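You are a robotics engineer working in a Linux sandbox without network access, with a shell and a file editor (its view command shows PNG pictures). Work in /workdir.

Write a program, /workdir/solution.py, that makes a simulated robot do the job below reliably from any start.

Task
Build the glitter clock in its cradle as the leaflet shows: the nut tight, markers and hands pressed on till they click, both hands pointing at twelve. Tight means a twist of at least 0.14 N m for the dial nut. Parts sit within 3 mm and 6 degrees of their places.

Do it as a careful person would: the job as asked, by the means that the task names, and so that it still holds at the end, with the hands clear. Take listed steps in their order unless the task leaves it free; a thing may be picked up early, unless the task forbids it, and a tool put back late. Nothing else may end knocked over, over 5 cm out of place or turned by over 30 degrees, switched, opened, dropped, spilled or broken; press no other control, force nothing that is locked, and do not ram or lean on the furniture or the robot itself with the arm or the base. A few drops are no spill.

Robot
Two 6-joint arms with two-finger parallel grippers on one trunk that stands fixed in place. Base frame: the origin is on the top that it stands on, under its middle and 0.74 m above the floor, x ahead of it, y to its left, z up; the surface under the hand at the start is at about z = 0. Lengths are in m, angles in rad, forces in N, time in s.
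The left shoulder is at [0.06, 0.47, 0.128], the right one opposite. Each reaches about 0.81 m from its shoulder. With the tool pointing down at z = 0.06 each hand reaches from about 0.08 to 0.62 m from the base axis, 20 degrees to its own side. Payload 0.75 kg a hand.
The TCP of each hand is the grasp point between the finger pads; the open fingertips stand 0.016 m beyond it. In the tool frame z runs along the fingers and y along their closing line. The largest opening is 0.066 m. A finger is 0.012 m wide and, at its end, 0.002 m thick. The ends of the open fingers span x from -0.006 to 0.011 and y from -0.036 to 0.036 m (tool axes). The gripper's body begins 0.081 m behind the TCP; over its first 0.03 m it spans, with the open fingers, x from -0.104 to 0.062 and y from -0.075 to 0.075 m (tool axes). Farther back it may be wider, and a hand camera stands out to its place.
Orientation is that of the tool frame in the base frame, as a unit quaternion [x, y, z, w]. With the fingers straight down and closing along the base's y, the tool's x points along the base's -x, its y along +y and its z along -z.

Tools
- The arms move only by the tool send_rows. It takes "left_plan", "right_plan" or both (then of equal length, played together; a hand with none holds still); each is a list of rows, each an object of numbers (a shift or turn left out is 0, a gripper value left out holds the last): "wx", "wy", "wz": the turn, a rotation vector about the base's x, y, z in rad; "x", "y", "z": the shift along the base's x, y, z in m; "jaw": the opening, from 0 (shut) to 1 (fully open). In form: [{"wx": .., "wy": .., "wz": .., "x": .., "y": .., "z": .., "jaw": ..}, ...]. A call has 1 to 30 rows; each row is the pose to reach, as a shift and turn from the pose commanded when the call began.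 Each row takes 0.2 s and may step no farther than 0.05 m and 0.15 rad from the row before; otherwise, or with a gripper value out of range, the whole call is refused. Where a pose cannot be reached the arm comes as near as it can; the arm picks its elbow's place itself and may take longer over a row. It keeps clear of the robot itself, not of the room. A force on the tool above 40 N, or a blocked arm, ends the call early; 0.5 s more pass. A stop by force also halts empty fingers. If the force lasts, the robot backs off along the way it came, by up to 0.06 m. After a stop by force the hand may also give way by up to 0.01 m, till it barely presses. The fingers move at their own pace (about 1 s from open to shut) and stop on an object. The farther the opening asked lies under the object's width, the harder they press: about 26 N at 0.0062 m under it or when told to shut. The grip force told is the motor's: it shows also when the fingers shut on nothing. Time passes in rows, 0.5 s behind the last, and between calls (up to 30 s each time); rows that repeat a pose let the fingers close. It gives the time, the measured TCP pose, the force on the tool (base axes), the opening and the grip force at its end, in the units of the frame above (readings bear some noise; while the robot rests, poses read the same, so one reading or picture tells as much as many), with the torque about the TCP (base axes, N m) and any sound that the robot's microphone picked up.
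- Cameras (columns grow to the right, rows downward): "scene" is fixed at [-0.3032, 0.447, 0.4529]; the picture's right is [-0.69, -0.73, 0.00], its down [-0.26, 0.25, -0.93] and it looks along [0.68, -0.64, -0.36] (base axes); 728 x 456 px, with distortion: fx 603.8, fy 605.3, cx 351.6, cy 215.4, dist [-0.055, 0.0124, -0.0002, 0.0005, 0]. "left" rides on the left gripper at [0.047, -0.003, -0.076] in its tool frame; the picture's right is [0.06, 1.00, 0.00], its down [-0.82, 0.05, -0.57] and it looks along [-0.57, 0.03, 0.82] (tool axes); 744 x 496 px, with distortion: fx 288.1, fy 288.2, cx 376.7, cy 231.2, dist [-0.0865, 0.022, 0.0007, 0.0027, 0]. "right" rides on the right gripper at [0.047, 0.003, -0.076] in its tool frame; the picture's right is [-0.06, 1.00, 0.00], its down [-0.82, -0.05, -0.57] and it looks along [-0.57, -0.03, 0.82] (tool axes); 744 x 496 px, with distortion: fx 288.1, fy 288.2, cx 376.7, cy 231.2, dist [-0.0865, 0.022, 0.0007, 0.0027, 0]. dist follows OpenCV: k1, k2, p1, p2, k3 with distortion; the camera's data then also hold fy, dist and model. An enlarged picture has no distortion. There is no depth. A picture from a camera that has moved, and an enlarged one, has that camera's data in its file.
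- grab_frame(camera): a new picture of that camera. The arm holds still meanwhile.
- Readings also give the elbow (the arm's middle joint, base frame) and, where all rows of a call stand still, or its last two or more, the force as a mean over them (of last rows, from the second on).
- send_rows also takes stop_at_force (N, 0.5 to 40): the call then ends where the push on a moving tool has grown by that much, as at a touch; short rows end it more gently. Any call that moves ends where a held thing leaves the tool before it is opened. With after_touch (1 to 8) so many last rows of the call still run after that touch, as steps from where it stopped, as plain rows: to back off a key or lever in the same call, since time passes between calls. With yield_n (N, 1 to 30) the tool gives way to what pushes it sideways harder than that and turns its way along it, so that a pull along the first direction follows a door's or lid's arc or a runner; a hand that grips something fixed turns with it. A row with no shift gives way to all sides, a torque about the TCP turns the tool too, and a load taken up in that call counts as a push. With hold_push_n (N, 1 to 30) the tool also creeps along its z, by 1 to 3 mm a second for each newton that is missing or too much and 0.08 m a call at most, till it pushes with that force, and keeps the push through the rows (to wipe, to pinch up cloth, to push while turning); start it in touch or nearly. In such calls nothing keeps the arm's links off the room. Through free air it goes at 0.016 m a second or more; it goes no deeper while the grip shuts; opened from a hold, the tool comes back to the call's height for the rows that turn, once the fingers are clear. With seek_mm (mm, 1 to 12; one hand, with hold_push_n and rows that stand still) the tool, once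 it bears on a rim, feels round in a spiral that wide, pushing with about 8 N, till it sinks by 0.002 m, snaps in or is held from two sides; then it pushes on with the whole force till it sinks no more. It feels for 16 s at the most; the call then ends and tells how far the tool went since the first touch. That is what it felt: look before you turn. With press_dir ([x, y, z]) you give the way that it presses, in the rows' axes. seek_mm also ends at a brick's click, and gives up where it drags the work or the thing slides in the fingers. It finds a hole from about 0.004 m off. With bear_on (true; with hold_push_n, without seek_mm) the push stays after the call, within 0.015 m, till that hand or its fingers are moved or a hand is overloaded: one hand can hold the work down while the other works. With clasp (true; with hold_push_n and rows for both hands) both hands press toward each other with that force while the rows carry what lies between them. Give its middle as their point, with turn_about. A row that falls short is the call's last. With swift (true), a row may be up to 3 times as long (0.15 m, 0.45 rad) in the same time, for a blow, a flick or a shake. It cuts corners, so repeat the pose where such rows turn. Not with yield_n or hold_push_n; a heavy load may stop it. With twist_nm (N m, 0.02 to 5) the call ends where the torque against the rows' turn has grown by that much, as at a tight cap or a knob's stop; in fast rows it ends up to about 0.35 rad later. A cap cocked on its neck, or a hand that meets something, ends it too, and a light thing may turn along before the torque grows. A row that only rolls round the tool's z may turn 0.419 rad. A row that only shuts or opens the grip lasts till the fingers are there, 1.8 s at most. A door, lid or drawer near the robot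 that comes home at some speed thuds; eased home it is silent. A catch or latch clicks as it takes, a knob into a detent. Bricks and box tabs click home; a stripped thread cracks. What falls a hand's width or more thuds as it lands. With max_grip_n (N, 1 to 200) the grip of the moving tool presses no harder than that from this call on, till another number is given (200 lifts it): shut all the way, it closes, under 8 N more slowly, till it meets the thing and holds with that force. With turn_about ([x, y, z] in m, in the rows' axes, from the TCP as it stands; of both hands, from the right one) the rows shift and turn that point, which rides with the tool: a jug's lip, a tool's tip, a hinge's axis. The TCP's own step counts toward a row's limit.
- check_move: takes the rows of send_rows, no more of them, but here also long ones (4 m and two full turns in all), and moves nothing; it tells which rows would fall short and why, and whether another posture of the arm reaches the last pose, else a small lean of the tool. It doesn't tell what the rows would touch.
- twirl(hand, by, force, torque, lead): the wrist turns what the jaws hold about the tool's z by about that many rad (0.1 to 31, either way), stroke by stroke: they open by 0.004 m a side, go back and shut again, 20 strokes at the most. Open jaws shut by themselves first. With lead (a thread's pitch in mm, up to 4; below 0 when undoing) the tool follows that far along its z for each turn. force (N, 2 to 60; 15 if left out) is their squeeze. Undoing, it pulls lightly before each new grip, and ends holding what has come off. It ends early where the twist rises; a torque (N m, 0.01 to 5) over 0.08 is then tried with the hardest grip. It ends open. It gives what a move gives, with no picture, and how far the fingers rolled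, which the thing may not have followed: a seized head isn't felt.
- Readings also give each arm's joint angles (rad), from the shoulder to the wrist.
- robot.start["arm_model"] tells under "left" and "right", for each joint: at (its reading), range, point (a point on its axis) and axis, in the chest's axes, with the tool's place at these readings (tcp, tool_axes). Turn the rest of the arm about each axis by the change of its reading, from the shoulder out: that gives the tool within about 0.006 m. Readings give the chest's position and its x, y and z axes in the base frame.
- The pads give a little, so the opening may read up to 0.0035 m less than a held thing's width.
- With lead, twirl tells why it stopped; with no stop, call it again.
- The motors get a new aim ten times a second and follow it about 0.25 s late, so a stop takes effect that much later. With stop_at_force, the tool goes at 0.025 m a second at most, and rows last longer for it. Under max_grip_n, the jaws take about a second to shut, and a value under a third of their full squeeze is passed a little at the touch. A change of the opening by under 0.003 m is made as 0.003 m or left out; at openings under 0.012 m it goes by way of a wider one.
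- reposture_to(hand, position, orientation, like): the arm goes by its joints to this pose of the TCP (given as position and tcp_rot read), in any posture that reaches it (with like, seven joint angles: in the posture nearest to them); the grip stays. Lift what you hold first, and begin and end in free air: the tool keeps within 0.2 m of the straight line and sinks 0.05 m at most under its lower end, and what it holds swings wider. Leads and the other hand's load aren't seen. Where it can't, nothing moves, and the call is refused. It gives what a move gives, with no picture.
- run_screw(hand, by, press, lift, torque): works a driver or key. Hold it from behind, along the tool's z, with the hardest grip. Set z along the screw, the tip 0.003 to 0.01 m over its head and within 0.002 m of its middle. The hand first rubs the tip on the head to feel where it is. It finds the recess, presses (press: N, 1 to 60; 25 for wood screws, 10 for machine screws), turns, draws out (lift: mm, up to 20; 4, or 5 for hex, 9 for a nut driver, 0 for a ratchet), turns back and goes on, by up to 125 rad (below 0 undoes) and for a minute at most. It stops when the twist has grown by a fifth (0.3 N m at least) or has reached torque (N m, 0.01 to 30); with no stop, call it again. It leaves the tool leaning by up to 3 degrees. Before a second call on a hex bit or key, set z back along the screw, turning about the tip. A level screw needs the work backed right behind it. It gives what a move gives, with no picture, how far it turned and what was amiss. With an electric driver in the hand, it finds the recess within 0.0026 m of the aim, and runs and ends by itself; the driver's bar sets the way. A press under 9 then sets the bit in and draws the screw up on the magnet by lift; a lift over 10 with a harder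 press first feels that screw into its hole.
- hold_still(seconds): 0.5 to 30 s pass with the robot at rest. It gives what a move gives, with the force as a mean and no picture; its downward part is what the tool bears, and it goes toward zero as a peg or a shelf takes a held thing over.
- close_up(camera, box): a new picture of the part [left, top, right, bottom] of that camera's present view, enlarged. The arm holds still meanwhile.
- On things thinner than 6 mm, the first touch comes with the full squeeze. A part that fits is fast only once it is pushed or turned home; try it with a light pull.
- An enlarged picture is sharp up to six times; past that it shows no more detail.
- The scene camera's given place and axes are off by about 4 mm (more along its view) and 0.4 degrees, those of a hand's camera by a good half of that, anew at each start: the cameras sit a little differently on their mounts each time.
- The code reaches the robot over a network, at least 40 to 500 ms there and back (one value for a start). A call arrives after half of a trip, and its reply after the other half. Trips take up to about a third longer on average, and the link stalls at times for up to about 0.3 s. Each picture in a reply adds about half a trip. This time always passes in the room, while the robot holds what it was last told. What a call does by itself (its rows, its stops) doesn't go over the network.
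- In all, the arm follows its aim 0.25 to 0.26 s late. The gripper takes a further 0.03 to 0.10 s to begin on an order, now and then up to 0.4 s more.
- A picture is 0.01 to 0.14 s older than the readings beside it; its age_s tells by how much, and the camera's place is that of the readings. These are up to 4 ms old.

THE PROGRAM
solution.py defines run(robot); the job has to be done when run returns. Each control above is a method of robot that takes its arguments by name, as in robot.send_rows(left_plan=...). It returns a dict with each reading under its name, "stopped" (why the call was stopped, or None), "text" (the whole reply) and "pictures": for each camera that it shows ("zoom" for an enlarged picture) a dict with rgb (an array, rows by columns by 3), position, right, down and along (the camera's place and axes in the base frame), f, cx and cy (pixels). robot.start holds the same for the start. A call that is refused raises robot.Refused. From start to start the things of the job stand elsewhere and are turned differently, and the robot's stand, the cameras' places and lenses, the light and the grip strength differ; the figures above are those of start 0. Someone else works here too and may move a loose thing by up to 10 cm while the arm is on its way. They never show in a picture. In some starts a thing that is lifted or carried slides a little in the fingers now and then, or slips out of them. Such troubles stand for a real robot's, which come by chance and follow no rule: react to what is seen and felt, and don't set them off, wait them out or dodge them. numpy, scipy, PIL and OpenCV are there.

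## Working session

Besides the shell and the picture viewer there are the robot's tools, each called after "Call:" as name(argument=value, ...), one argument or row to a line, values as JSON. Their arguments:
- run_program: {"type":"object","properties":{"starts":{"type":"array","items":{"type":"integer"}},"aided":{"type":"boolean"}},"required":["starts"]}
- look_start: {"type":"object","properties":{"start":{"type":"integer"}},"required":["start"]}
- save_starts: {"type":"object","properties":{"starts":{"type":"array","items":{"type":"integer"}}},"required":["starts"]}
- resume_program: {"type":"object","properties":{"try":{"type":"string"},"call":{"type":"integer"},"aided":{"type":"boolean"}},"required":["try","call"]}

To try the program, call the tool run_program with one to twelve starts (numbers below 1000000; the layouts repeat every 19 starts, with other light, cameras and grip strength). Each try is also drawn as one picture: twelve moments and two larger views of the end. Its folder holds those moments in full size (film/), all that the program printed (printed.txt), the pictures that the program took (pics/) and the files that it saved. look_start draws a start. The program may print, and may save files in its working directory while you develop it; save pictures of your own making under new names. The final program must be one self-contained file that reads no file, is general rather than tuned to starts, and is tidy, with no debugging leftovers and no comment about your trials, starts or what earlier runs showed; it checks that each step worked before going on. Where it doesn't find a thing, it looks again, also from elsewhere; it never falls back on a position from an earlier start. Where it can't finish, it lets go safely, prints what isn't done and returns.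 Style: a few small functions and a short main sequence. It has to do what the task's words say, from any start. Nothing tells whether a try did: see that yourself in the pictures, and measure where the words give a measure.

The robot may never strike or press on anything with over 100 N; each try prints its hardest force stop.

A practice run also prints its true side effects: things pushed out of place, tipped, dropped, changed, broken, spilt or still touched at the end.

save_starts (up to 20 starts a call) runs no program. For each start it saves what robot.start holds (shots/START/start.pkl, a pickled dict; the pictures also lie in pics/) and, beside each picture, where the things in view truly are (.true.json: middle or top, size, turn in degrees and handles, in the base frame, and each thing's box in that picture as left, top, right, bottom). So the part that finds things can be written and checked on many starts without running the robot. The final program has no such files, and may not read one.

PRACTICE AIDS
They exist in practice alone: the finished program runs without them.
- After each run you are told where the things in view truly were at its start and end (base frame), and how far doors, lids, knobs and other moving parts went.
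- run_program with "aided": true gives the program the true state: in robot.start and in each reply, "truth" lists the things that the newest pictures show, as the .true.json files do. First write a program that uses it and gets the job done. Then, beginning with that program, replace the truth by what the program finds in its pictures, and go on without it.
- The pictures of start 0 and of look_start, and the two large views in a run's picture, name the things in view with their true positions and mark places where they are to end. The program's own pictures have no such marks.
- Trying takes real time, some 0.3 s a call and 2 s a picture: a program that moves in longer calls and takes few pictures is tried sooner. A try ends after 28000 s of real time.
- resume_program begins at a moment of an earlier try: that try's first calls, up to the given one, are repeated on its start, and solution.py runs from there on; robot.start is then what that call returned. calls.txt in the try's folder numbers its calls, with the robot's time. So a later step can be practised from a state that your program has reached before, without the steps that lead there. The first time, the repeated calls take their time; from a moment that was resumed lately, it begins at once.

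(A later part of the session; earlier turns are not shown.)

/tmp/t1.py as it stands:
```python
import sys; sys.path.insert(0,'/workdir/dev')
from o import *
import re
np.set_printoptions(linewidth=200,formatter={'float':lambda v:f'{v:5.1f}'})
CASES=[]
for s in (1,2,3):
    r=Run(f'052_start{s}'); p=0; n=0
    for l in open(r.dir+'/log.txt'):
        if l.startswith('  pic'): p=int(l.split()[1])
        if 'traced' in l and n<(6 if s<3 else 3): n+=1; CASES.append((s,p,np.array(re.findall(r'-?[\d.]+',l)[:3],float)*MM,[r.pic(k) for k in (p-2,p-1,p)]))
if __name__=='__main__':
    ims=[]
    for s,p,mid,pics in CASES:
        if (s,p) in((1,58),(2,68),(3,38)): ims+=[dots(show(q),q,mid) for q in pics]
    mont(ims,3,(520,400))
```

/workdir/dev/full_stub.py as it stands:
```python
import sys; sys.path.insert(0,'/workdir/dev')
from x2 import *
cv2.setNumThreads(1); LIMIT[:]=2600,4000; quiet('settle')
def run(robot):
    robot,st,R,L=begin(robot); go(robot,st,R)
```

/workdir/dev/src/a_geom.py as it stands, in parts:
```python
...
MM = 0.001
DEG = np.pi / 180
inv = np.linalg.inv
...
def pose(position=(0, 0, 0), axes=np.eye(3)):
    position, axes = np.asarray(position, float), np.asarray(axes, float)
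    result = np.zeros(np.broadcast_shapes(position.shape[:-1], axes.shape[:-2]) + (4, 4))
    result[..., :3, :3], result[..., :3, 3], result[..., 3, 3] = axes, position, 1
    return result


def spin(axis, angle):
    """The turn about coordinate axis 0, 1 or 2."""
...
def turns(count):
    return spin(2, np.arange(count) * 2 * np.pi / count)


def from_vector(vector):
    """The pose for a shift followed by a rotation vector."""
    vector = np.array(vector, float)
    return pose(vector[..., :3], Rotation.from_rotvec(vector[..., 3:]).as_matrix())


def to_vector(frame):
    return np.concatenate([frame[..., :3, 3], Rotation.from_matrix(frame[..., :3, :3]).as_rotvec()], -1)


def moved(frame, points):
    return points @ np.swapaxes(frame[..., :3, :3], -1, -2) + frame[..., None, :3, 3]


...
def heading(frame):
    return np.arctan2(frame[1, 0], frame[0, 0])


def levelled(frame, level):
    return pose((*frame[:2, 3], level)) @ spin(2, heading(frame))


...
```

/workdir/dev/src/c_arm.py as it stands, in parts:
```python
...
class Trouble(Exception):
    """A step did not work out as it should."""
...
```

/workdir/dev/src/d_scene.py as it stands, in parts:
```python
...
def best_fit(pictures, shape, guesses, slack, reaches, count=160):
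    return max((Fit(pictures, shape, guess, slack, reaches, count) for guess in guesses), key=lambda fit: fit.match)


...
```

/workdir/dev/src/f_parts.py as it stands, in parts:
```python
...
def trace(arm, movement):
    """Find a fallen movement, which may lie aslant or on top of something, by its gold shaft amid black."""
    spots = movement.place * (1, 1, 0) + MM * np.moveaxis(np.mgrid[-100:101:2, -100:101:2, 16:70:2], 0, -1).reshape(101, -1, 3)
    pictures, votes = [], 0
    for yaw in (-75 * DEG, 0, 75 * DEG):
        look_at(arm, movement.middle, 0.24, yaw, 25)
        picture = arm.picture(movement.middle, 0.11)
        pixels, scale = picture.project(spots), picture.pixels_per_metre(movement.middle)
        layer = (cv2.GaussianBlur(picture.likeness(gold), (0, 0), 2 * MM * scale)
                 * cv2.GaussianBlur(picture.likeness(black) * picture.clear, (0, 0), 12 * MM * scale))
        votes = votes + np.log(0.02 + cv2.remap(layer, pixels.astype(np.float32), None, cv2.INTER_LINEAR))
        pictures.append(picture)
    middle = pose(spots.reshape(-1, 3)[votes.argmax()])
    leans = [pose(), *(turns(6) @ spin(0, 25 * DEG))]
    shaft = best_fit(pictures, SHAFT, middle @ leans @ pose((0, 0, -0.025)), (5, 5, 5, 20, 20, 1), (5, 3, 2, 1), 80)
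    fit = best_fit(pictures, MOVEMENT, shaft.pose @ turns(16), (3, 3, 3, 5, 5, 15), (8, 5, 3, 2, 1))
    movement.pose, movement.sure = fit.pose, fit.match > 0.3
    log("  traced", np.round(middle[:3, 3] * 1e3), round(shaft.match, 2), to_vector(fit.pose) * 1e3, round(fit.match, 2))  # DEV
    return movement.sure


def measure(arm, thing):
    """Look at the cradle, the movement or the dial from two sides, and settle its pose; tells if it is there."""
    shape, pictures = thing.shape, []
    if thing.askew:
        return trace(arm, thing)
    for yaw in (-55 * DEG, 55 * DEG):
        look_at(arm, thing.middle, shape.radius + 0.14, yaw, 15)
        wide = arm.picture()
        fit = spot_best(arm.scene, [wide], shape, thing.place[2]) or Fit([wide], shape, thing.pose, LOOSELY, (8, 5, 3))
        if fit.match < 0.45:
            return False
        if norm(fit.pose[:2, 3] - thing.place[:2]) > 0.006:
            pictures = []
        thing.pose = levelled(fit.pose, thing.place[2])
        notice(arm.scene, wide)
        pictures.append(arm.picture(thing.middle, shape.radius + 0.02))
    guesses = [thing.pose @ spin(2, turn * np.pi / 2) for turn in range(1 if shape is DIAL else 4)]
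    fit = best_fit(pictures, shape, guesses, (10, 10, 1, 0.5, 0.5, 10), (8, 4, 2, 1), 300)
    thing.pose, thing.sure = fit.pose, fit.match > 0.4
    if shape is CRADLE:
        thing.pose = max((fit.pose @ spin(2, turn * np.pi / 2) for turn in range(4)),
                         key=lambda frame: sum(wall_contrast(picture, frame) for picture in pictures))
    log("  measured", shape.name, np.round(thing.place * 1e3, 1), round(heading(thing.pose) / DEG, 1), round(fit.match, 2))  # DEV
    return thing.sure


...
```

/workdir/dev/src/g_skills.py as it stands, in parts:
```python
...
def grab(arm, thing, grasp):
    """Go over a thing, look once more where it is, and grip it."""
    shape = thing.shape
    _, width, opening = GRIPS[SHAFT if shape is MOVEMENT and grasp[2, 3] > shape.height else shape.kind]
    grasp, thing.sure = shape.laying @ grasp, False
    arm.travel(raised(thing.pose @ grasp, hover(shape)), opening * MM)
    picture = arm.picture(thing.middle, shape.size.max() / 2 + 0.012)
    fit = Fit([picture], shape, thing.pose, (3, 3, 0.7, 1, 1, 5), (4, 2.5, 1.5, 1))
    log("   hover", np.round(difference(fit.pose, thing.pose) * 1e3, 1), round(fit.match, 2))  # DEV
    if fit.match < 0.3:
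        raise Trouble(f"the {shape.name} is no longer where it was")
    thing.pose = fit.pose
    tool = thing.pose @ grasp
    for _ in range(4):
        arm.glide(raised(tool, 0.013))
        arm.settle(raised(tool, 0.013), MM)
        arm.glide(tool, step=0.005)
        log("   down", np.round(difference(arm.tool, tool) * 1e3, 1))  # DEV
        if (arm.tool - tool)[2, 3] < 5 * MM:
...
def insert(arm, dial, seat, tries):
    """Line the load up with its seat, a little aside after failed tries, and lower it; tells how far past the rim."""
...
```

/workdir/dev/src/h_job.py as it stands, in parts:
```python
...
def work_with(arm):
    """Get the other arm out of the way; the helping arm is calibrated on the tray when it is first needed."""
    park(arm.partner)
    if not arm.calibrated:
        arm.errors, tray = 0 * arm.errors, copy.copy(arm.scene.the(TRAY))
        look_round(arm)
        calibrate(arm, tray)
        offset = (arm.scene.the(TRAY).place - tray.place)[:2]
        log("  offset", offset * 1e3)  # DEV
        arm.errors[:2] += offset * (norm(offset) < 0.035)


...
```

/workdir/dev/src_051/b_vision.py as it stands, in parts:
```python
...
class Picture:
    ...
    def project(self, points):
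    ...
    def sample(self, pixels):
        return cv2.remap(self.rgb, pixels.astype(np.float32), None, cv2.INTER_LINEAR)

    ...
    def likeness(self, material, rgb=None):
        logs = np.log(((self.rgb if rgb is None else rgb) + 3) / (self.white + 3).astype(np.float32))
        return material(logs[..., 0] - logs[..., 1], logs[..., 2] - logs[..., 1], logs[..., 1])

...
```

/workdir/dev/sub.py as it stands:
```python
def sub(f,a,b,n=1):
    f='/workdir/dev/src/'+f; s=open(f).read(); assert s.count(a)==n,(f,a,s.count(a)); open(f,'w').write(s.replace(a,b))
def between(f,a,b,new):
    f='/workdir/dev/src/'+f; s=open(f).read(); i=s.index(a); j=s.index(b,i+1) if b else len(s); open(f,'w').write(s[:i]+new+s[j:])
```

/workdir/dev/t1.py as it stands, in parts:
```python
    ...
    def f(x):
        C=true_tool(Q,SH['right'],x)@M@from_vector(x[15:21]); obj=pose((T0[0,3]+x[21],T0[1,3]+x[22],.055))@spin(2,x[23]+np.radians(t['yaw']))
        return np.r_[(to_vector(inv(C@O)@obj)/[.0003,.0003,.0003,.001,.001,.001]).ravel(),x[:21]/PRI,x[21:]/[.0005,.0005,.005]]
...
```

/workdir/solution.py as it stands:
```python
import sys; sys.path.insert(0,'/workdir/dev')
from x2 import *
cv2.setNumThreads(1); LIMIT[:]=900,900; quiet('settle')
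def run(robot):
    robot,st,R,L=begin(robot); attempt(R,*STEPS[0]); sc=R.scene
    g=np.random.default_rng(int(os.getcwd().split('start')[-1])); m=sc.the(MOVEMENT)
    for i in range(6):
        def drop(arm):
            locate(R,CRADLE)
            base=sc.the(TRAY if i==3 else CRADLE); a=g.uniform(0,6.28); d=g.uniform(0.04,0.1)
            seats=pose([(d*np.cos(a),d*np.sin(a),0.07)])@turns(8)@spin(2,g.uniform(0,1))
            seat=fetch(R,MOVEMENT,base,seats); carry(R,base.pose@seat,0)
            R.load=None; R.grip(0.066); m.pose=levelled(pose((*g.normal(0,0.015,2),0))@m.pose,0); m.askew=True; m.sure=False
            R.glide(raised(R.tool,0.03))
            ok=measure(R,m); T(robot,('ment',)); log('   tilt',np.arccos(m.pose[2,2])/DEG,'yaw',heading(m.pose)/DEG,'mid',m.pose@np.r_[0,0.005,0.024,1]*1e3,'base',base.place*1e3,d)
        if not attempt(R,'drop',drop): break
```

View /tmp/m1.png

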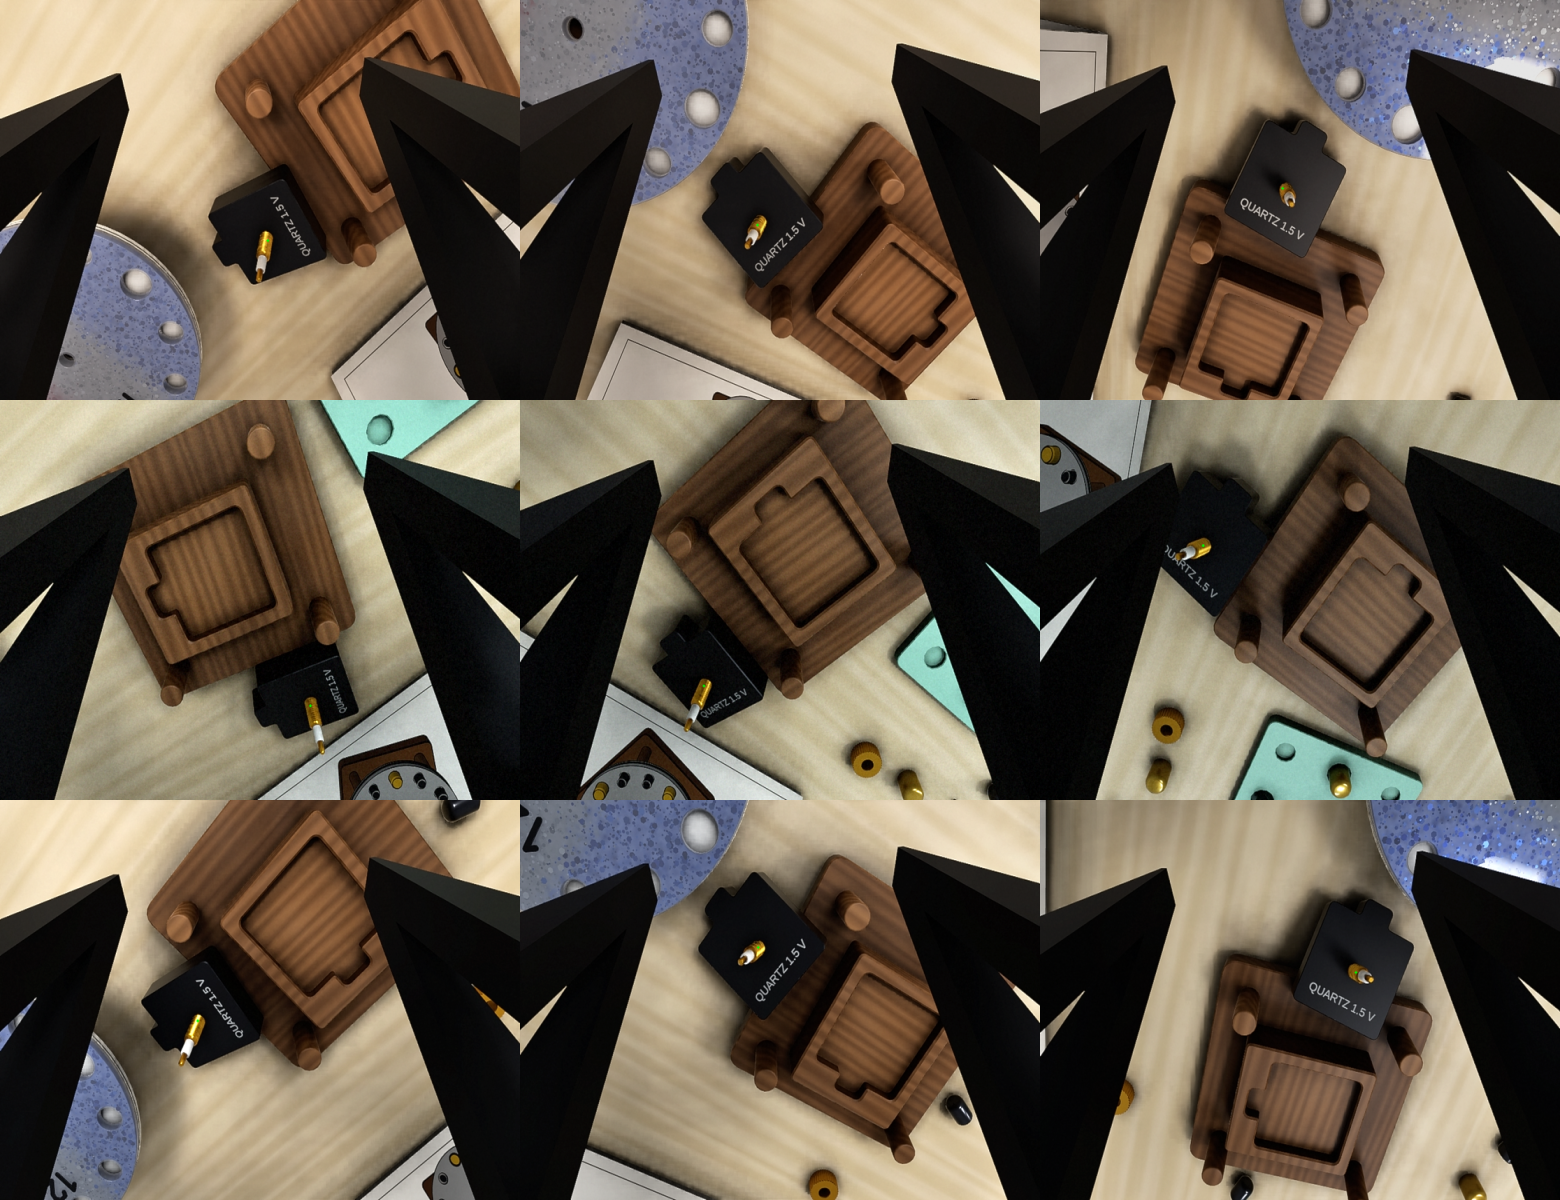

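```bash
cd /workdir/dev; cat > /tmp/t2.py <<'E'
import sys; sys.path.insert(0,'/tmp')
from t1 import *
for s,p,mid,pics in CASES:
    t=time.time()
    leans=[pose(),*(turns(4)@spin(0,18*DEG)@inv(turns(4)))]
    guesses=(pose(mid)@np.array(leans)[:,None]@turns(12)@pose((0,0,-0.021))).reshape(-1,4,4)
    fit=best_fit(pics,MOVEMENT,guesses,(2,2,3,12,12,15),(8,5,3),80)
    fit2=best_fit(pics,MOVEMENT,fit.pose@turns(4),(3,3,3,8,8,8),(5,3,2,1.5))
    print(s,p,fit2.pose[:3,3]*1e3,'tilt %.0f yaw %.0f'%(np.arccos(fit2.pose[2,2])/DEG,heading(fit2.pose)/DEG),round(fit.match,2),round(fit2.match,2),round(time.time()-t,1))
E
python3 /tmp/t2.py
```

```text
1 31 [285.8 -190.9   0.6] tilt 0 yaw 52 0.66 0.62 1.3
1 43 [301.5 -148.7   1.1] tilt 0 yaw 173 0.59 0.52 1.3
1 46 [301.5 -148.8   0.8] tilt 0 yaw 172 0.57 0.52 1.2
1 58 [395.6 -294.1   9.6] tilt 14 yaw 162 0.42 0.46 1.3
1 61 [393.6 -306.3   4.8] tilt 16 yaw -27 0.21 0.15 1.3
1 72 [395.5 -294.3   9.5] tilt 14 yaw 162 0.5 0.47 1.3
2 38 [278.3 -346.2  -0.0] tilt 1 yaw 94 0.57 0.61 1.4
2 41 [278.6 -346.7   0.3] tilt 1 yaw 94 0.64 0.61 1.3
2 53 [360.4 -100.1   8.8] tilt 2 yaw 119 0.55 0.51 1.4
2 56 [360.0 -100.3   8.1] tilt 2 yaw 119 0.59 0.54 1.4
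2 68 [406.4 -232.3   7.2] tilt 15 yaw 166 0.21 0.35 1.4
2 71 [406.7 -232.4   6.7] tilt 15 yaw 166 0.21 0.35 1.3
3 38 [310.9 -326.8   8.1] tilt 17 yaw 168 0.16 0.14 1.4
3 41 [305.6 -323.1  10.6] tilt 16 yaw 169 0.24 0.3 1.4
3 52 [305.6 -323.0  10.7] tilt 16 yaw 170 0.28 0.3 1.4
```

```bash
cd /workdir/dev; cat > /tmp/t2.py <<'E'
import sys; sys.path.insert(0,'/tmp')
from t1 import *
for s,p,mid,pics in CASES:
    t=time.time()
    leans=from_vector(np.pad(np.mgrid[-40:41:4,-40:41:4].reshape(2,-1).T*DEG,((0,0),(3,1))))
    sleeves=moved(pose(mid)@leans,np.outer((15,17,19),(0,0,MM)))
    votes=sum(np.log(0.05+q.likeness(pale,q.sample(q.project(sleeves))).mean(1)) for q in pics)
    lean=leans[votes.argmax()]
    fit=best_fit(pics,MOVEMENT,pose(mid)@lean@turns(24)@pose((0,0,-0.021)),(2,2,3,6,6,10),(8,5,3,2,1.5))
    fit2=fit
    print(s,p,fit2.pose[:3,3]*1e3,'lean %.0f tilt %.0f yaw %.0f'%(np.arccos(lean[2,2])/DEG,np.arccos(fit2.pose[2,2])/DEG,heading(fit2.pose)/DEG),round(votes.max(),1),round(fit2.match,2),round(time.time()-t,1))
E
python3 /tmp/t2.py
```

```text
1 31 [285.6 -192.2   2.2] lean 12 tilt 6 yaw 52 -2.0 0.36 0.9
1 43 [301.4 -148.6   0.9] lean 0 tilt 0 yaw 173 -2.0 0.52 0.9
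1 46 [301.8 -148.8   0.7] lean 6 tilt 1 yaw 172 -2.0 0.49 0.8
1 58 [397.9 -294.8   5.7] lean 14 tilt 13 yaw 160 -1.8 0.24 0.8
1 61 [395.7 -294.2   9.6] lean 12 tilt 14 yaw 162 -2.3 0.47 0.8
1 72 [395.6 -294.4   9.1] lean 8 tilt 13 yaw 162 -2.6 0.46 0.8
2 38 [278.3 -341.8  -0.4] lean 9 tilt 10 yaw 100 -3.3 0.2 0.8
2 41 [278.6 -346.8   0.3] lean 6 tilt 0 yaw 94 -0.4 0.6 0.9
2 53 [358.4 -108.0  10.0] lean 24 tilt 22 yaw 61 -3.2 0.11 1.0
2 56 [347.4 -106.5  12.2] lean 41 tilt 42 yaw -69 -0.4 0.1 1.0
2 68 [406.7 -232.2   6.9] lean 12 tilt 15 yaw 166 0.1 0.37 1.0
2 71 [406.7 -232.4   6.7] lean 16 tilt 15 yaw 166 -0.0 0.35 1.0
3 38 [305.7 -323.4  10.3] lean 12 tilt 15 yaw 169 -0.4 0.34 0.9
3 41 [308.1 -323.6   6.2] lean 14 tilt 13 yaw 166 -0.8 0.17 0.9
3 52 [305.8 -323.1  10.2] lean 16 tilt 15 yaw 169 -0.4 0.29 0.9
```

```bash
cd /workdir/dev; cat > /tmp/t2.py <<'E'
import sys; sys.path.insert(0,'/tmp')
from t1 import *
for s,p,mid,pics in CASES:
    t=time.time()
    leans=np.array([pose(),*(turns(6)@spin(0,20*DEG))])
    guesses=(pose(mid)@leans[:,None]@turns(16)@pose((0,0,-0.02))).reshape(-1,4,4)
    for keep,reaches in((12,(8,5,3)),(4,(8,5,3,2)),(1,(5,3,2,1.5))):
        fits=sorted((Fit(pics,MOVEMENT,g,(3,3,3,12,12,15),reaches,100) for g in guesses),key=lambda f:-f.match)
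        guesses=[f.pose for f in fits[:keep]]
    fit2=fits[0]
    print(s,p,fit2.pose[:3,3]*1e3,'tilt %.0f yaw %.0f'%(np.arccos(fit2.pose[2,2])/DEG,heading(fit2.pose)/DEG),[round(float(f.match),2) for f in fits],round(time.time()-t,1))
E
python3 /tmp/t2.py
```

```text
1 31 [285.8 -190.9   0.6] tilt 0 yaw 52 [0.62, 0.62, 0.52, 0.52] 2.8
1 43 [301.6 -148.7   1.2] tilt 1 yaw 172 [0.52, 0.52, 0.46, 0.46] 2.7
1 46 [301.5 -148.7   0.8] tilt 0 yaw 172 [0.52, 0.52, 0.45, 0.44] 2.7
1 58 [395.6 -294.1   9.7] tilt 14 yaw 162 [0.45, 0.45, 0.36, 0.33] 2.9
1 61 [395.7 -294.2   9.8] tilt 14 yaw 162 [0.47, 0.38, 0.35, 0.35] 2.9
1 72 [395.6 -294.3   9.5] tilt 14 yaw 162 [0.48, 0.48, 0.39, 0.36] 3.0
2 38 [278.3 -346.3  -0.0] tilt 1 yaw 94 [0.61, 0.61, 0.48, 0.47] 2.9
2 41 [278.6 -346.7   0.3] tilt 1 yaw 94 [0.61, 0.61, 0.49, 0.49] 3.0
2 53 [360.4 -100.2   8.8] tilt 2 yaw 119 [0.52, 0.52, 0.44, 0.44] 2.8
2 56 [360.1 -100.3   8.1] tilt 2 yaw 119 [0.53, 0.53, 0.43, 0.43] 3.0
2 68 [406.7 -232.1   6.8] tilt 14 yaw 166 [0.36, 0.36, 0.32, 0.29] 2.9
2 71 [406.7 -232.4   6.6] tilt 15 yaw 166 [0.34, 0.34, 0.34, 0.28] 3.0
3 38 [305.6 -323.2  10.8] tilt 16 yaw 170 [0.35, 0.35, 0.28, 0.25] 2.8
3 41 [305.5 -323.0  10.7] tilt 16 yaw 169 [0.31, 0.31, 0.26, 0.26] 3.0
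3 52 [305.5 -323.0  10.7] tilt 16 yaw 170 [0.3, 0.3, 0.25, 0.25] 2.5
```

```bash
cd /workdir/dev; cat > /tmp/e3.py <<'E'
import sys; sys.path.insert(0,'/workdir/dev')
from sub import *
between('f_parts.py','    middle = pose(spots.reshape(-1, 3)[votes.argmax()])','def measure(','''    leans = np.array([pose(), *(turns(6) @ spin(0, 20 * DEG))])
    guesses = (pose(spots.reshape(-1, 3)[votes.argmax()]) @ leans[:, None] @ turns(16) @ pose((0, 0, -0.02))).reshape(-1, 4, 4)
    for keep, reaches in ((12, (8, 5, 3)), (4, (8, 5, 3, 2)), (1, (5, 3, 2, 1.5))):
        fits = sorted((Fit(pictures, MOVEMENT, guess, (3, 3, 3, 12, 12, 15), reaches, 100) for guess in guesses),
                      key=lambda fit: -fit.match)
        guesses = [fit.pose for fit in fits[:keep]]
    log("  traced", to_vector(fits[0].pose) * 1e3, round(fits[0].match, 2))  # DEV
    movement.sure = fits[0].match > 0.23
    movement.pose = fits[0].pose if movement.sure else levelled(arm.scene.the(CRADLE).pose, 0)
    return movement.sure


''')
sub('g_skills.py','''    if fit.match < 0.3:
        raise Trouble(f"the {shape.name} is no longer''','''    if fit.match < (0.15 if thing.askew else 0.3):
        raise Trouble(f"the {shape.name} is no longer''')
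E
python3 /tmp/e3.py; sed -i 's/ok=measure(R,m); T/ok=measure(R,m); T/; s/range(6):/range(5):/' /workdir/solution.py
```

```text
(no output)
```

Call:
run_program(
  starts=[1,2,3,5],
  aided=true,
)

```text
start 1: the program ran to its end; ended at 630 s after 304 calls; force stops 0; side effects: none; picture: runs/053_start1/film.png
truly, at the start (base frame, m): clock cradle middle [0.411, -0.211, 0.021], turned -12.0 degrees; clock movement middle [0.146, -0.276, 0.024], turned 57.0 degrees; glitter clock dial middle [0.349, -0.424, 0.05], turned -95.0 degrees; dial nut middle [0.481, -0.083, 0.005], turned 160.0 degrees; small hour marker middle [0.172, 0.055, 0.007], turned -145.0 degrees; small hour marker middle [0.308, 0.034, 0.012], turned -90.0 degrees; large hour marker middle [0.308, 0.079, 0.012], turned -90.0 degrees; small hour marker middle [0.353, 0.034, 0.012], turned -90.0 degrees; small hour marker middle [0.124, -0.111, 0.007], turned 24.0 degrees; large hour marker middle [0.273, -0.123, 0.008], turned -121.0 degrees; small hour marker middle [0.237, -0.162, 0.007], turned -11.0 degrees; small hour marker middle [0.299, -0.043, 0.013], turned 29.0 degrees; large hour marker middle [0.353, -0.011, 0.012], turned -90.0 degrees; small hour marker middle [0.4, 0.065, 0.007], turned 91.0 degrees; small hour marker middle [0.406, -0.09, 0.007], turned 102.0 degrees; large hour marker middle [0.263, 0.034, 0.012], turned -90.0 degrees
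truly, at the end (base frame, m): clock cradle middle [0.411, -0.211, 0.021], turned -12.0 degrees; clock movement middle [0.301, -0.234, 0.02], turned 28.0 degrees; glitter clock dial middle [0.349, -0.424, 0.05], turned -95.0 degrees; dial nut middle [0.481, -0.083, 0.005], turned 160.0 degrees; small hour marker middle [0.172, 0.055, 0.007], turned -145.0 degrees; small hour marker middle [0.308, 0.034, 0.012], turned -90.0 degrees; large hour marker middle [0.308, 0.079, 0.012], turned -90.0 degrees; small hour marker middle [0.353, 0.034, 0.012], turned -90.0 degrees; small hour marker middle [0.124, -0.111, 0.007], turned 24.0 degrees; large hour marker middle [0.273, -0.123, 0.008], turned -121.0 degrees; small hour marker middle [0.237, -0.162, 0.007], turned -11.0 degrees; small hour marker middle [0.299, -0.043, 0.013], turned 29.0 degrees; large hour marker middle [0.353, -0.011, 0.012], turned -90.0 degrees; small hour marker middle [0.4, 0.065, 0.007], turned 91.0 degrees; small hour marker middle [0.406, -0.09, 0.007], turned 102.0 degrees; large hour marker middle [0.263, 0.034, 0.012], turned -90.0 degrees
Trouble with drop: the movement cannot be made out
Trouble with drop: the movement cannot be made out
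Trouble with drop: the movement cannot be made out
Trouble with drop: the movement cannot be made out
Trouble with drop: the movement cannot be made out
Trouble with drop: the movement cannot be made out
Trouble with drop: the movement cannot be made out

start 2: the program ran to its end; ended at 812 s after 395 calls; force stops 0; side effects: none; picture: runs/053_start2/film.png
truly, at the start (base frame, m): clock cradle middle [0.303, -0.224, 0.021], turned 167.0 degrees; clock movement middle [0.104, -0.326, 0.024], turned 115.0 degrees; glitter clock dial middle [0.257, -0.463, 0.05], turned -79.0 degrees; dial nut middle [0.39, -0.088, 0.005], turned -15.0 degrees; small hour marker middle [0.061, -0.077, 0.007], turned -115.0 degrees; small hour marker middle [0.258, -0.016, 0.012], turned -90.0 degrees; large hour marker middle [0.258, 0.029, 0.012], turned -90.0 degrees; small hour marker middle [0.303, -0.016, 0.012], turned -90.0 degrees; small hour marker middle [0.117, -0.125, 0.007], turned -106.0 degrees; large hour marker middle [0.258, -0.106, 0.012], turned -90.0 degrees; small hour marker middle [0.138, -0.215, 0.007], turned 48.0 degrees; small hour marker middle [0.258, -0.061, 0.012], turned -90.0 degrees; large hour marker middle [0.384, -0.049, 0.008], turned 153.0 degrees; small hour marker middle [0.345, 0.011, 0.007], turned -67.0 degrees; small hour marker middle [0.303, -0.106, 0.012], turned -90.0 degrees; large hour marker middle [0.213, -0.016, 0.012], turned -90.0 degrees
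truly, at the end (base frame, m): clock cradle middle [0.28, -0.269, 0.021], turned 166.0 degrees; clock movement middle [0.151, -0.074, 0.024], turned 81.0 degrees; glitter clock dial middle [0.257, -0.463, 0.05], turned -79.0 degrees; dial nut middle [0.39, -0.088, 0.005], turned -15.0 degrees; small hour marker middle [0.061, -0.077, 0.007], turned -115.0 degrees; small hour marker middle [0.258, -0.016, 0.012], turned -90.0 degrees; large hour marker middle [0.258, 0.029, 0.012], turned -90.0 degrees; small hour marker middle [0.303, -0.016, 0.012], turned -90.0 degrees; small hour marker middle [0.117, -0.125, 0.007], turned -106.0 degrees; large hour marker middle [0.258, -0.106, 0.012], turned -90.0 degrees; small hour marker middle [0.138, -0.215, 0.007], turned 48.0 degrees; small hour marker middle [0.258, -0.061, 0.012], turned -90.0 degrees; large hour marker middle [0.384, -0.049, 0.008], turned 153.0 degrees; small hour marker middle [0.345, 0.011, 0.007], turned -67.0 degrees; small hour marker middle [0.303, -0.106, 0.012], turned -90.0 degrees; large hour marker middle [0.213, -0.016, 0.012], turned -90.0 degrees
Trouble with drop: the movement cannot be made out
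Trouble with drop: the movement cannot be made out
Trouble with drop: the movement cannot be made out
Trouble with drop: the movement cannot be made out
Trouble with drop: the movement cannot be made out
Trouble with drop: the movement cannot be made out

start 3: the program ran to its end; ended at 474 s after 247 calls; force stops 0; side effects: none; picture: runs/053_start3/film.png
truly, at the start (base frame, m): clock cradle middle [0.318, -0.244, 0.021], turned -90.0 degrees; clock movement middle [0.063, -0.315, 0.024], turned -67.0 degrees; glitter clock dial middle [0.263, -0.446, 0.05], turned -98.0 degrees; dial nut middle [0.447, -0.2, 0.005], turned -179.0 degrees; small hour marker middle [0.181, 0.022, 0.007], turned 83.0 degrees; small hour marker middle [0.257, -0.01, 0.012], turned -91.0 degrees; large hour marker middle [0.258, 0.035, 0.012], turned -91.0 degrees; small hour marker middle [0.341, -0.019, 0.007], turned 115.0 degrees; small hour marker middle [0.212, -0.054, 0.012], turned -91.0 degrees; large hour marker middle [0.168, -0.192, 0.008], turned 9.0 degrees; small hour marker middle [0.153, -0.231, 0.007], turned 65.0 degrees; small hour marker middle [0.257, -0.055, 0.012], turned -91.0 degrees; large hour marker middle [0.302, -0.055, 0.012], turned -91.0 degrees; small hour marker middle [0.303, 0.035, 0.012], turned -91.0 degrees; small hour marker middle [0.343, -0.148, 0.007], turned -113.0 degrees; large hour marker middle [0.212, -0.009, 0.012], turned -91.0 degrees
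truly, at the end (base frame, m): clock cradle middle [0.318, -0.244, 0.021], turned -90.0 degrees; clock movement middle [0.27, -0.347, 0.016], turned 73.0 degrees; glitter clock dial middle [0.263, -0.446, 0.05], turned -98.0 degrees; dial nut middle [0.447, -0.2, 0.005], turned -179.0 degrees; small hour marker middle [0.181, 0.022, 0.007], turned 83.0 degrees; small hour marker middle [0.257, -0.01, 0.012], turned -91.0 degrees; large hour marker middle [0.258, 0.035, 0.012], turned -91.0 degrees; small hour marker middle [0.341, -0.019, 0.007], turned 115.0 degrees; small hour marker middle [0.212, -0.054, 0.012], turned -91.0 degrees; large hour marker middle [0.168, -0.192, 0.008], turned 9.0 degrees; small hour marker middle [0.153, -0.231, 0.007], turned 65.0 degrees; small hour marker middle [0.257, -0.055, 0.012], turned -91.0 degrees; large hour marker middle [0.302, -0.055, 0.012], turned -91.0 degrees; small hour marker middle [0.303, 0.035, 0.012], turned -91.0 degrees; small hour marker middle [0.343, -0.148, 0.007], turned -113.0 degrees; large hour marker middle [0.212, -0.009, 0.012], turned -91.0 degrees
Trouble with drop: the movement cannot be made out
Trouble with drop: the movement cannot be made out
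Trouble with drop: the movement cannot be made out
Trouble with drop: the movement cannot be made out
Trouble with drop: the movement cannot be made out
Trouble with drop: the movement cannot be made out

start 5: the program ran to its end; ended at 838 s after 330 calls; force stops 0; side effects: none; picture: runs/053_start5/film.png
truly, at the start (base frame, m): clock cradle middle [0.368, -0.194, 0.021], turned -90.0 degrees; clock movement middle [0.225, -0.426, 0.024], turned -25.0 degrees; glitter clock dial middle [0.4, -0.463, 0.05], turned -69.0 degrees; dial nut middle [0.497, -0.039, 0.005], turned -17.0 degrees; small hour marker middle [0.256, 0.082, 0.012], turned -88.0 degrees; small hour marker middle [0.303, 0.039, 0.012], turned -88.0 degrees; large hour marker middle [0.301, 0.084, 0.012], turned -88.0 degrees; small hour marker middle [0.348, 0.04, 0.012], turned -88.0 degrees; small hour marker middle [0.26, -0.008, 0.012], turned -88.0 degrees; large hour marker middle [0.306, -0.051, 0.012], turned -88.0 degrees; small hour marker middle [0.252, -0.105, 0.007], turned -43.0 degrees; small hour marker middle [0.305, -0.006, 0.012], turned -88.0 degrees; large hour marker middle [0.457, -0.081, 0.008], turned -56.0 degrees; small hour marker middle [0.346, 0.085, 0.012], turned -88.0 degrees; small hour marker middle [0.351, -0.049, 0.012], turned -88.0 degrees; large hour marker middle [0.258, 0.037, 0.012], turned -88.0 degrees
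truly, at the end (base frame, m): clock cradle middle [0.368, -0.194, 0.021], turned -90.0 degrees; clock movement middle [0.361, -0.354, 0.024], turned 102.0 degrees; glitter clock dial middle [0.4, -0.463, 0.05], turned -69.0 degrees; dial nut middle [0.497, -0.039, 0.005], turned -17.0 degrees; small hour marker middle [0.256, 0.082, 0.012], turned -88.0 degrees; small hour marker middle [0.303, 0.039, 0.012], turned -88.0 degrees; large hour marker middle [0.301, 0.084, 0.012], turned -88.0 degrees; small hour marker middle [0.348, 0.04, 0.012], turned -88.0 degrees; small hour marker middle [0.26, -0.008, 0.012], turned -88.0 degrees; large hour marker middle [0.306, -0.051, 0.012], turned -88.0 degrees; small hour marker middle [0.252, -0.105, 0.007], turned -43.0 degrees; small hour marker middle [0.305, -0.006, 0.012], turned -88.0 degrees; large hour marker middle [0.457, -0.081, 0.008], turned -56.0 degrees; small hour marker middle [0.353, 0.133, 0.007], turned 123.0 degrees; small hour marker middle [0.351, -0.049, 0.012], turned -88.0 degrees; large hour marker middle [0.258, 0.037, 0.012], turned -88.0 degrees
Trouble with drop: the fingers did not get hold of the movement
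```

```bash
cd /workdir; for s in 1 2 3 5; do echo == $s; awk '/^  pic/{p=$2; next} /traced/{printf "p%s ",p} {print}' runs/053_start$s/log.txt | grep -E "traced|TRUTH|CRAMP|TROUBLE|force|MOVED|hover|gripped" | grep -v "cannot be made" | cut -c1-130 | head -32; done
```

```text
== 1
  MOVED movement [139.6 -275.4   0.0] [122.2 -181.9  -0.2] 0.773602240005597 177.1549129612817
   hover [  0.3   0.2  -0.1   2.7  -0.0   1.0] 0.6
   gripped 0.0547 [  0.0   1.4   0.0   0.7   1.0   1.9]
p40   traced [462.5 -229.7  18.8 -550.7 397.0 -2616.6] 0.36
      TRUTH [('vement', [0.487, -0.247, 0.038], -151.0, 29)]
   hover [ -0.3  -0.1   0.1  -1.3   2.6  -4.1] 0.34
   gripped 0.0061 [  1.6  -0.5   1.9  -2.3  -4.8   1.6]
  CRAMPED 0.0 [80, 70, 60, 40, 0, 0]
   hover [  0.4  -0.4   0.1   2.8  -0.8   1.7] 0.54
   gripped 0.0547 [  0.7   0.1   1.5   0.8  -4.3   0.3]
p52   traced [457.1 -222.2  48.7 -121.2 403.6 -1720.3] 0.1
      TRUTH [('vement', [0.301, -0.234, 0.02], 28.0, 137)]
p55   traced [505.2 -244.1  25.7 153.7 -241.9 205.5] 0.1
p66   traced [505.5 -243.9  25.7 179.0 -225.8 204.0] 0.09
  MOVED tray [292.3  17.2   0.0] [330.7  11.0  -1.1] 0.9670845972002419 189.5485810512474
  MOVED cradle [398.6 -203.3   0.9] [435.2 -210.0  -0.4] 0.7205352011562965 78.53833692603632
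p95   traced [497.8 -247.1  26.7  56.6 120.0 1568.5] 0.09
  MOVED tray [330.7  11.0   0.0] [292.8  17.9  -0.5] 0.9951610528856616 129.370936875136
p106   traced [505.5 -244.2  25.6 143.7 -229.5 193.9] 0.1
p117   traced [497.2 -247.1  26.3 -105.5  84.0 -1179.1] 0.09
  MOVED tray [292.8  17.9   0.0] [331.3  10.9  -1.5] 0.9497316962031962 197.5441928102648
  MOVED cradle [398.4 -203.4   0.5] [435.5 -210.2  -0.5] 0.7423112892728718 82.39655310928877
p135   traced [488.5 -242.9  26.7 124.8 228.9 -178.6] 0.12
== 2
   hover [  0.2   1.0  -0.0   3.1  -2.4   0.9] 0.58
   gripped 0.0063 [  0.2   0.8  -0.1   2.6  -4.4   0.7]
   hover [  0.2   0.1  -0.0   1.4   0.2   2.2] 0.7
   gripped 0.0549 [  0.5  -0.2  -0.6  -0.5   1.9  -3.0]
p38   traced [292.2 -327.1   8.6 100.7 -249.4 1945.1] 0.32
      TRUTH [('vement', [0.284, -0.326, 0.031], 114.0, 12)]
   hover [  1.0  -0.2  -0.2  -1.6   0.8  -1.2] 0.27
   gripped 0.0063 [ -0.0   0.0  -0.0   2.9  -0.9   5.9]
  MOVED cradle [307.4 -232.7   1.1] [284.3 -278.0   0.6] 0.6984015415531434 51.68171407493261
   hover [  0.2   0.0  -0.3   0.6   0.2   1.1] 0.57
   gripped 0.0549 [  0.4   0.3  -0.3   5.8   2.4   3.6]
p50   traced [316.6 -189.9   8.4 -169.8 229.7 1288.1] 0.4
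      TRUTH [('vement', [0.308, -0.173, 0.031], 76.0, 15)]
   hover [  0.1   0.0  -0.2   1.0   2.1   2.8] 0.47
   gripped 0.0063 [ -0.3   0.6  -0.5   6.2  -1.3  -3.5]
   hover [  0.0   0.0  -0.2   1.6   0.7  -0.1] 0.48
   gripped 0.0547 [ -0.6  -1.2  -0.1  -3.9   2.0  -0.5]
p66   traced [366.7 -280.2  10.3 -451.7 141.4 -3069.3] 0.35
      TRUTH [('vement', [0.371, -0.277, 0.033], -176.0, 17)]
   hover [ -0.2  -0.1   0.0  -0.0   0.9   0.8] 0.39
   gripped 0.0063 [  0.2   0.4   0.5   2.5  -2.6   1.1]
   hover [  0.5  -0.3  -0.2   1.4   0.8   1.1] 0.58
   gripped 0.0549 [  0.0  -0.4   0.5  -1.9   0.9   1.4]
p78   traced [197.3 -113.4   7.7 -110.3 -135.7 1449.5] 0.57
      TRUTH [('vement', [0.181, -0.108, 0.03], 85.0, 10)]
   hover [  0.4  -0.1  -0.0  -0.2   0.3  -0.4] 0.63
   gripped 0.0063 [ -0.1  -0.2   0.2  -1.0  -1.4  -1.1]
== 3
   hover [ -0.6   0.2  -0.1   2.5  -2.0  -0.6] 0.57
   gripped 0.0061 [  0.5  -1.1   0.0  -0.2   0.6  -0.5]
   hover [  0.3   0.1  -0.1  -0.9   2.2   0.1] 0.55
   gripped 0.0547 [ -0.6   0.6  -1.0   3.5   2.8  -1.6]
p38   traced [276.5 -385.0   0.2 -220.8 -275.1 659.4] 0.11
      TRUTH [('vement', [0.27, -0.347, 0.016], 73.0, 129)]
p41   traced [416.2 -205.9  14.5  66.0 -446.4 -1735.2] 0.06
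p52   traced [417.1 -204.1  14.6 115.7 -412.3 -1688.2] 0.06
  MOVED movement [311.7 -240.9   0.0] [258.7 -360.2  -1.2] 0.4930742824772585 71.98884524167974
p77   traced [239.8 -384.7  -1.9 -246.4 -366.1 -1944.5] 0.07
  MOVED movement [311.7 -240.9   0.0] [257.2 -360.1  -0.2] 0.5079779412182336 78.22860294760797
p88   traced [226.7 -364.7  44.1 -62.8 -547.0 -3043.9] 0.06
p99   traced [416.3 -205.9  14.9 106.1 -437.5 -1701.3] 0.06
p113   traced [270.0 -327.7  -2.3 -44.8 -317.0 -470.3] 0.05
== 5
   hover [  0.1   0.5   0.3  -0.8   0.2   0.9] 0.6
   gripped 0.0062 [  0.7  -0.7   0.3   3.4   1.2   8.9]
   hover [ -0.0   0.1   0.2  -1.4   1.6  -0.3] 0.58
   gripped 0.0549 [ -1.9  -0.6  -0.7  -2.5   5.0   0.3]
p38   traced [272.7 -222.5   8.0 104.8 -199.0 -970.3] 0.49
      TRUTH [('vement', [0.27, -0.221, 0.033], -57.0, 12)]
   hover [  0.6   0.5   0.0   2.8  -3.0  -0.0] 0.5
   gripped 0.0062 [ -0.2   0.7   1.4   2.4   2.1  -0.0]
   hover [  0.1  -0.0  -0.1  -0.4   0.8   0.6] 0.67
   gripped 0.0549 [ -0.7  -0.1  -0.4   7.3   3.0   4.9]
p50   traced [398.0 -81.3  -0.5  -4.3  10.6 -2593.9] 0.44
      TRUTH [('vement', [0.4, -0.088, 0.024], -149.0, 0)]
   hover [ -0.4  -0.1   0.4  -0.7   0.6  -1.5] 0.57
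   gripped 0.0062 [  0.2   0.9   4.1   9.0  -3.6  -3.4]
   hover [ -0.0   0.2   0.0  -0.2   0.9   0.6] 0.61
   gripped 0.0549 [ -0.1   0.0  -0.7  -0.8   1.5  -3.4]
p62   traced [254.0 -162.6  -5.3 -228.0 -141.6 906.5] 0.3
      TRUTH [('vement', [0.244, -0.164, 0.024], 144.0, 0)]
   hover [ -0.7   2.6  -0.5  -8.1   2.2  30.2] 0.23
   gripped 0.0323 [ -0.7  -0.4   0.4   1.5  -1.6   3.3]
TROUBLE drop the fingers did not get hold of the movement
p74   traced [253.1 -167.6  -0.1   8.8   1.3 2356.2] 0.54
   hover [  0.0   0.4   0.1  -1.3  -2.4   0.6] 0.48
   gripped 0.0062 [  0.3   0.0   1.4   2.2  -1.9  -1.5]
   hover [  0.3  -0.2   0.2   0.7  -5.2  -0.4] 0.73
   gripped 0.0549 [  0.4  -1.0  -0.1  -2.8  -2.9  -8.2]
p86   traced [346.6  60.3  15.6 -176.9 -264.5 -1146.0] 0.51
      TRUTH [('vement', [0.348, 0.067, 0.039], -67.0, 17)]
p100   traced [347.3  60.2  15.2 -178.5 -267.5 -1151.3] 0.6
   hover [ -0.1   0.3   0.1  -1.2  -1.8  -0.3] 0.62
   gripped 0.0062 [ -0.6   1.2  -0.7   6.0  -3.1  -4.5]
   hover [ -0.1   0.0   0.1  -1.3   0.7   0.8] 0.75
```

```bash
cd /workdir/dev; python3 - <<'E'
from sub import *
sub('h_job.py','norm(offset) < 0.035','norm(offset) < 0.05')
E
cp full_stub.py ../solution.py
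```

```text
(no output)
```

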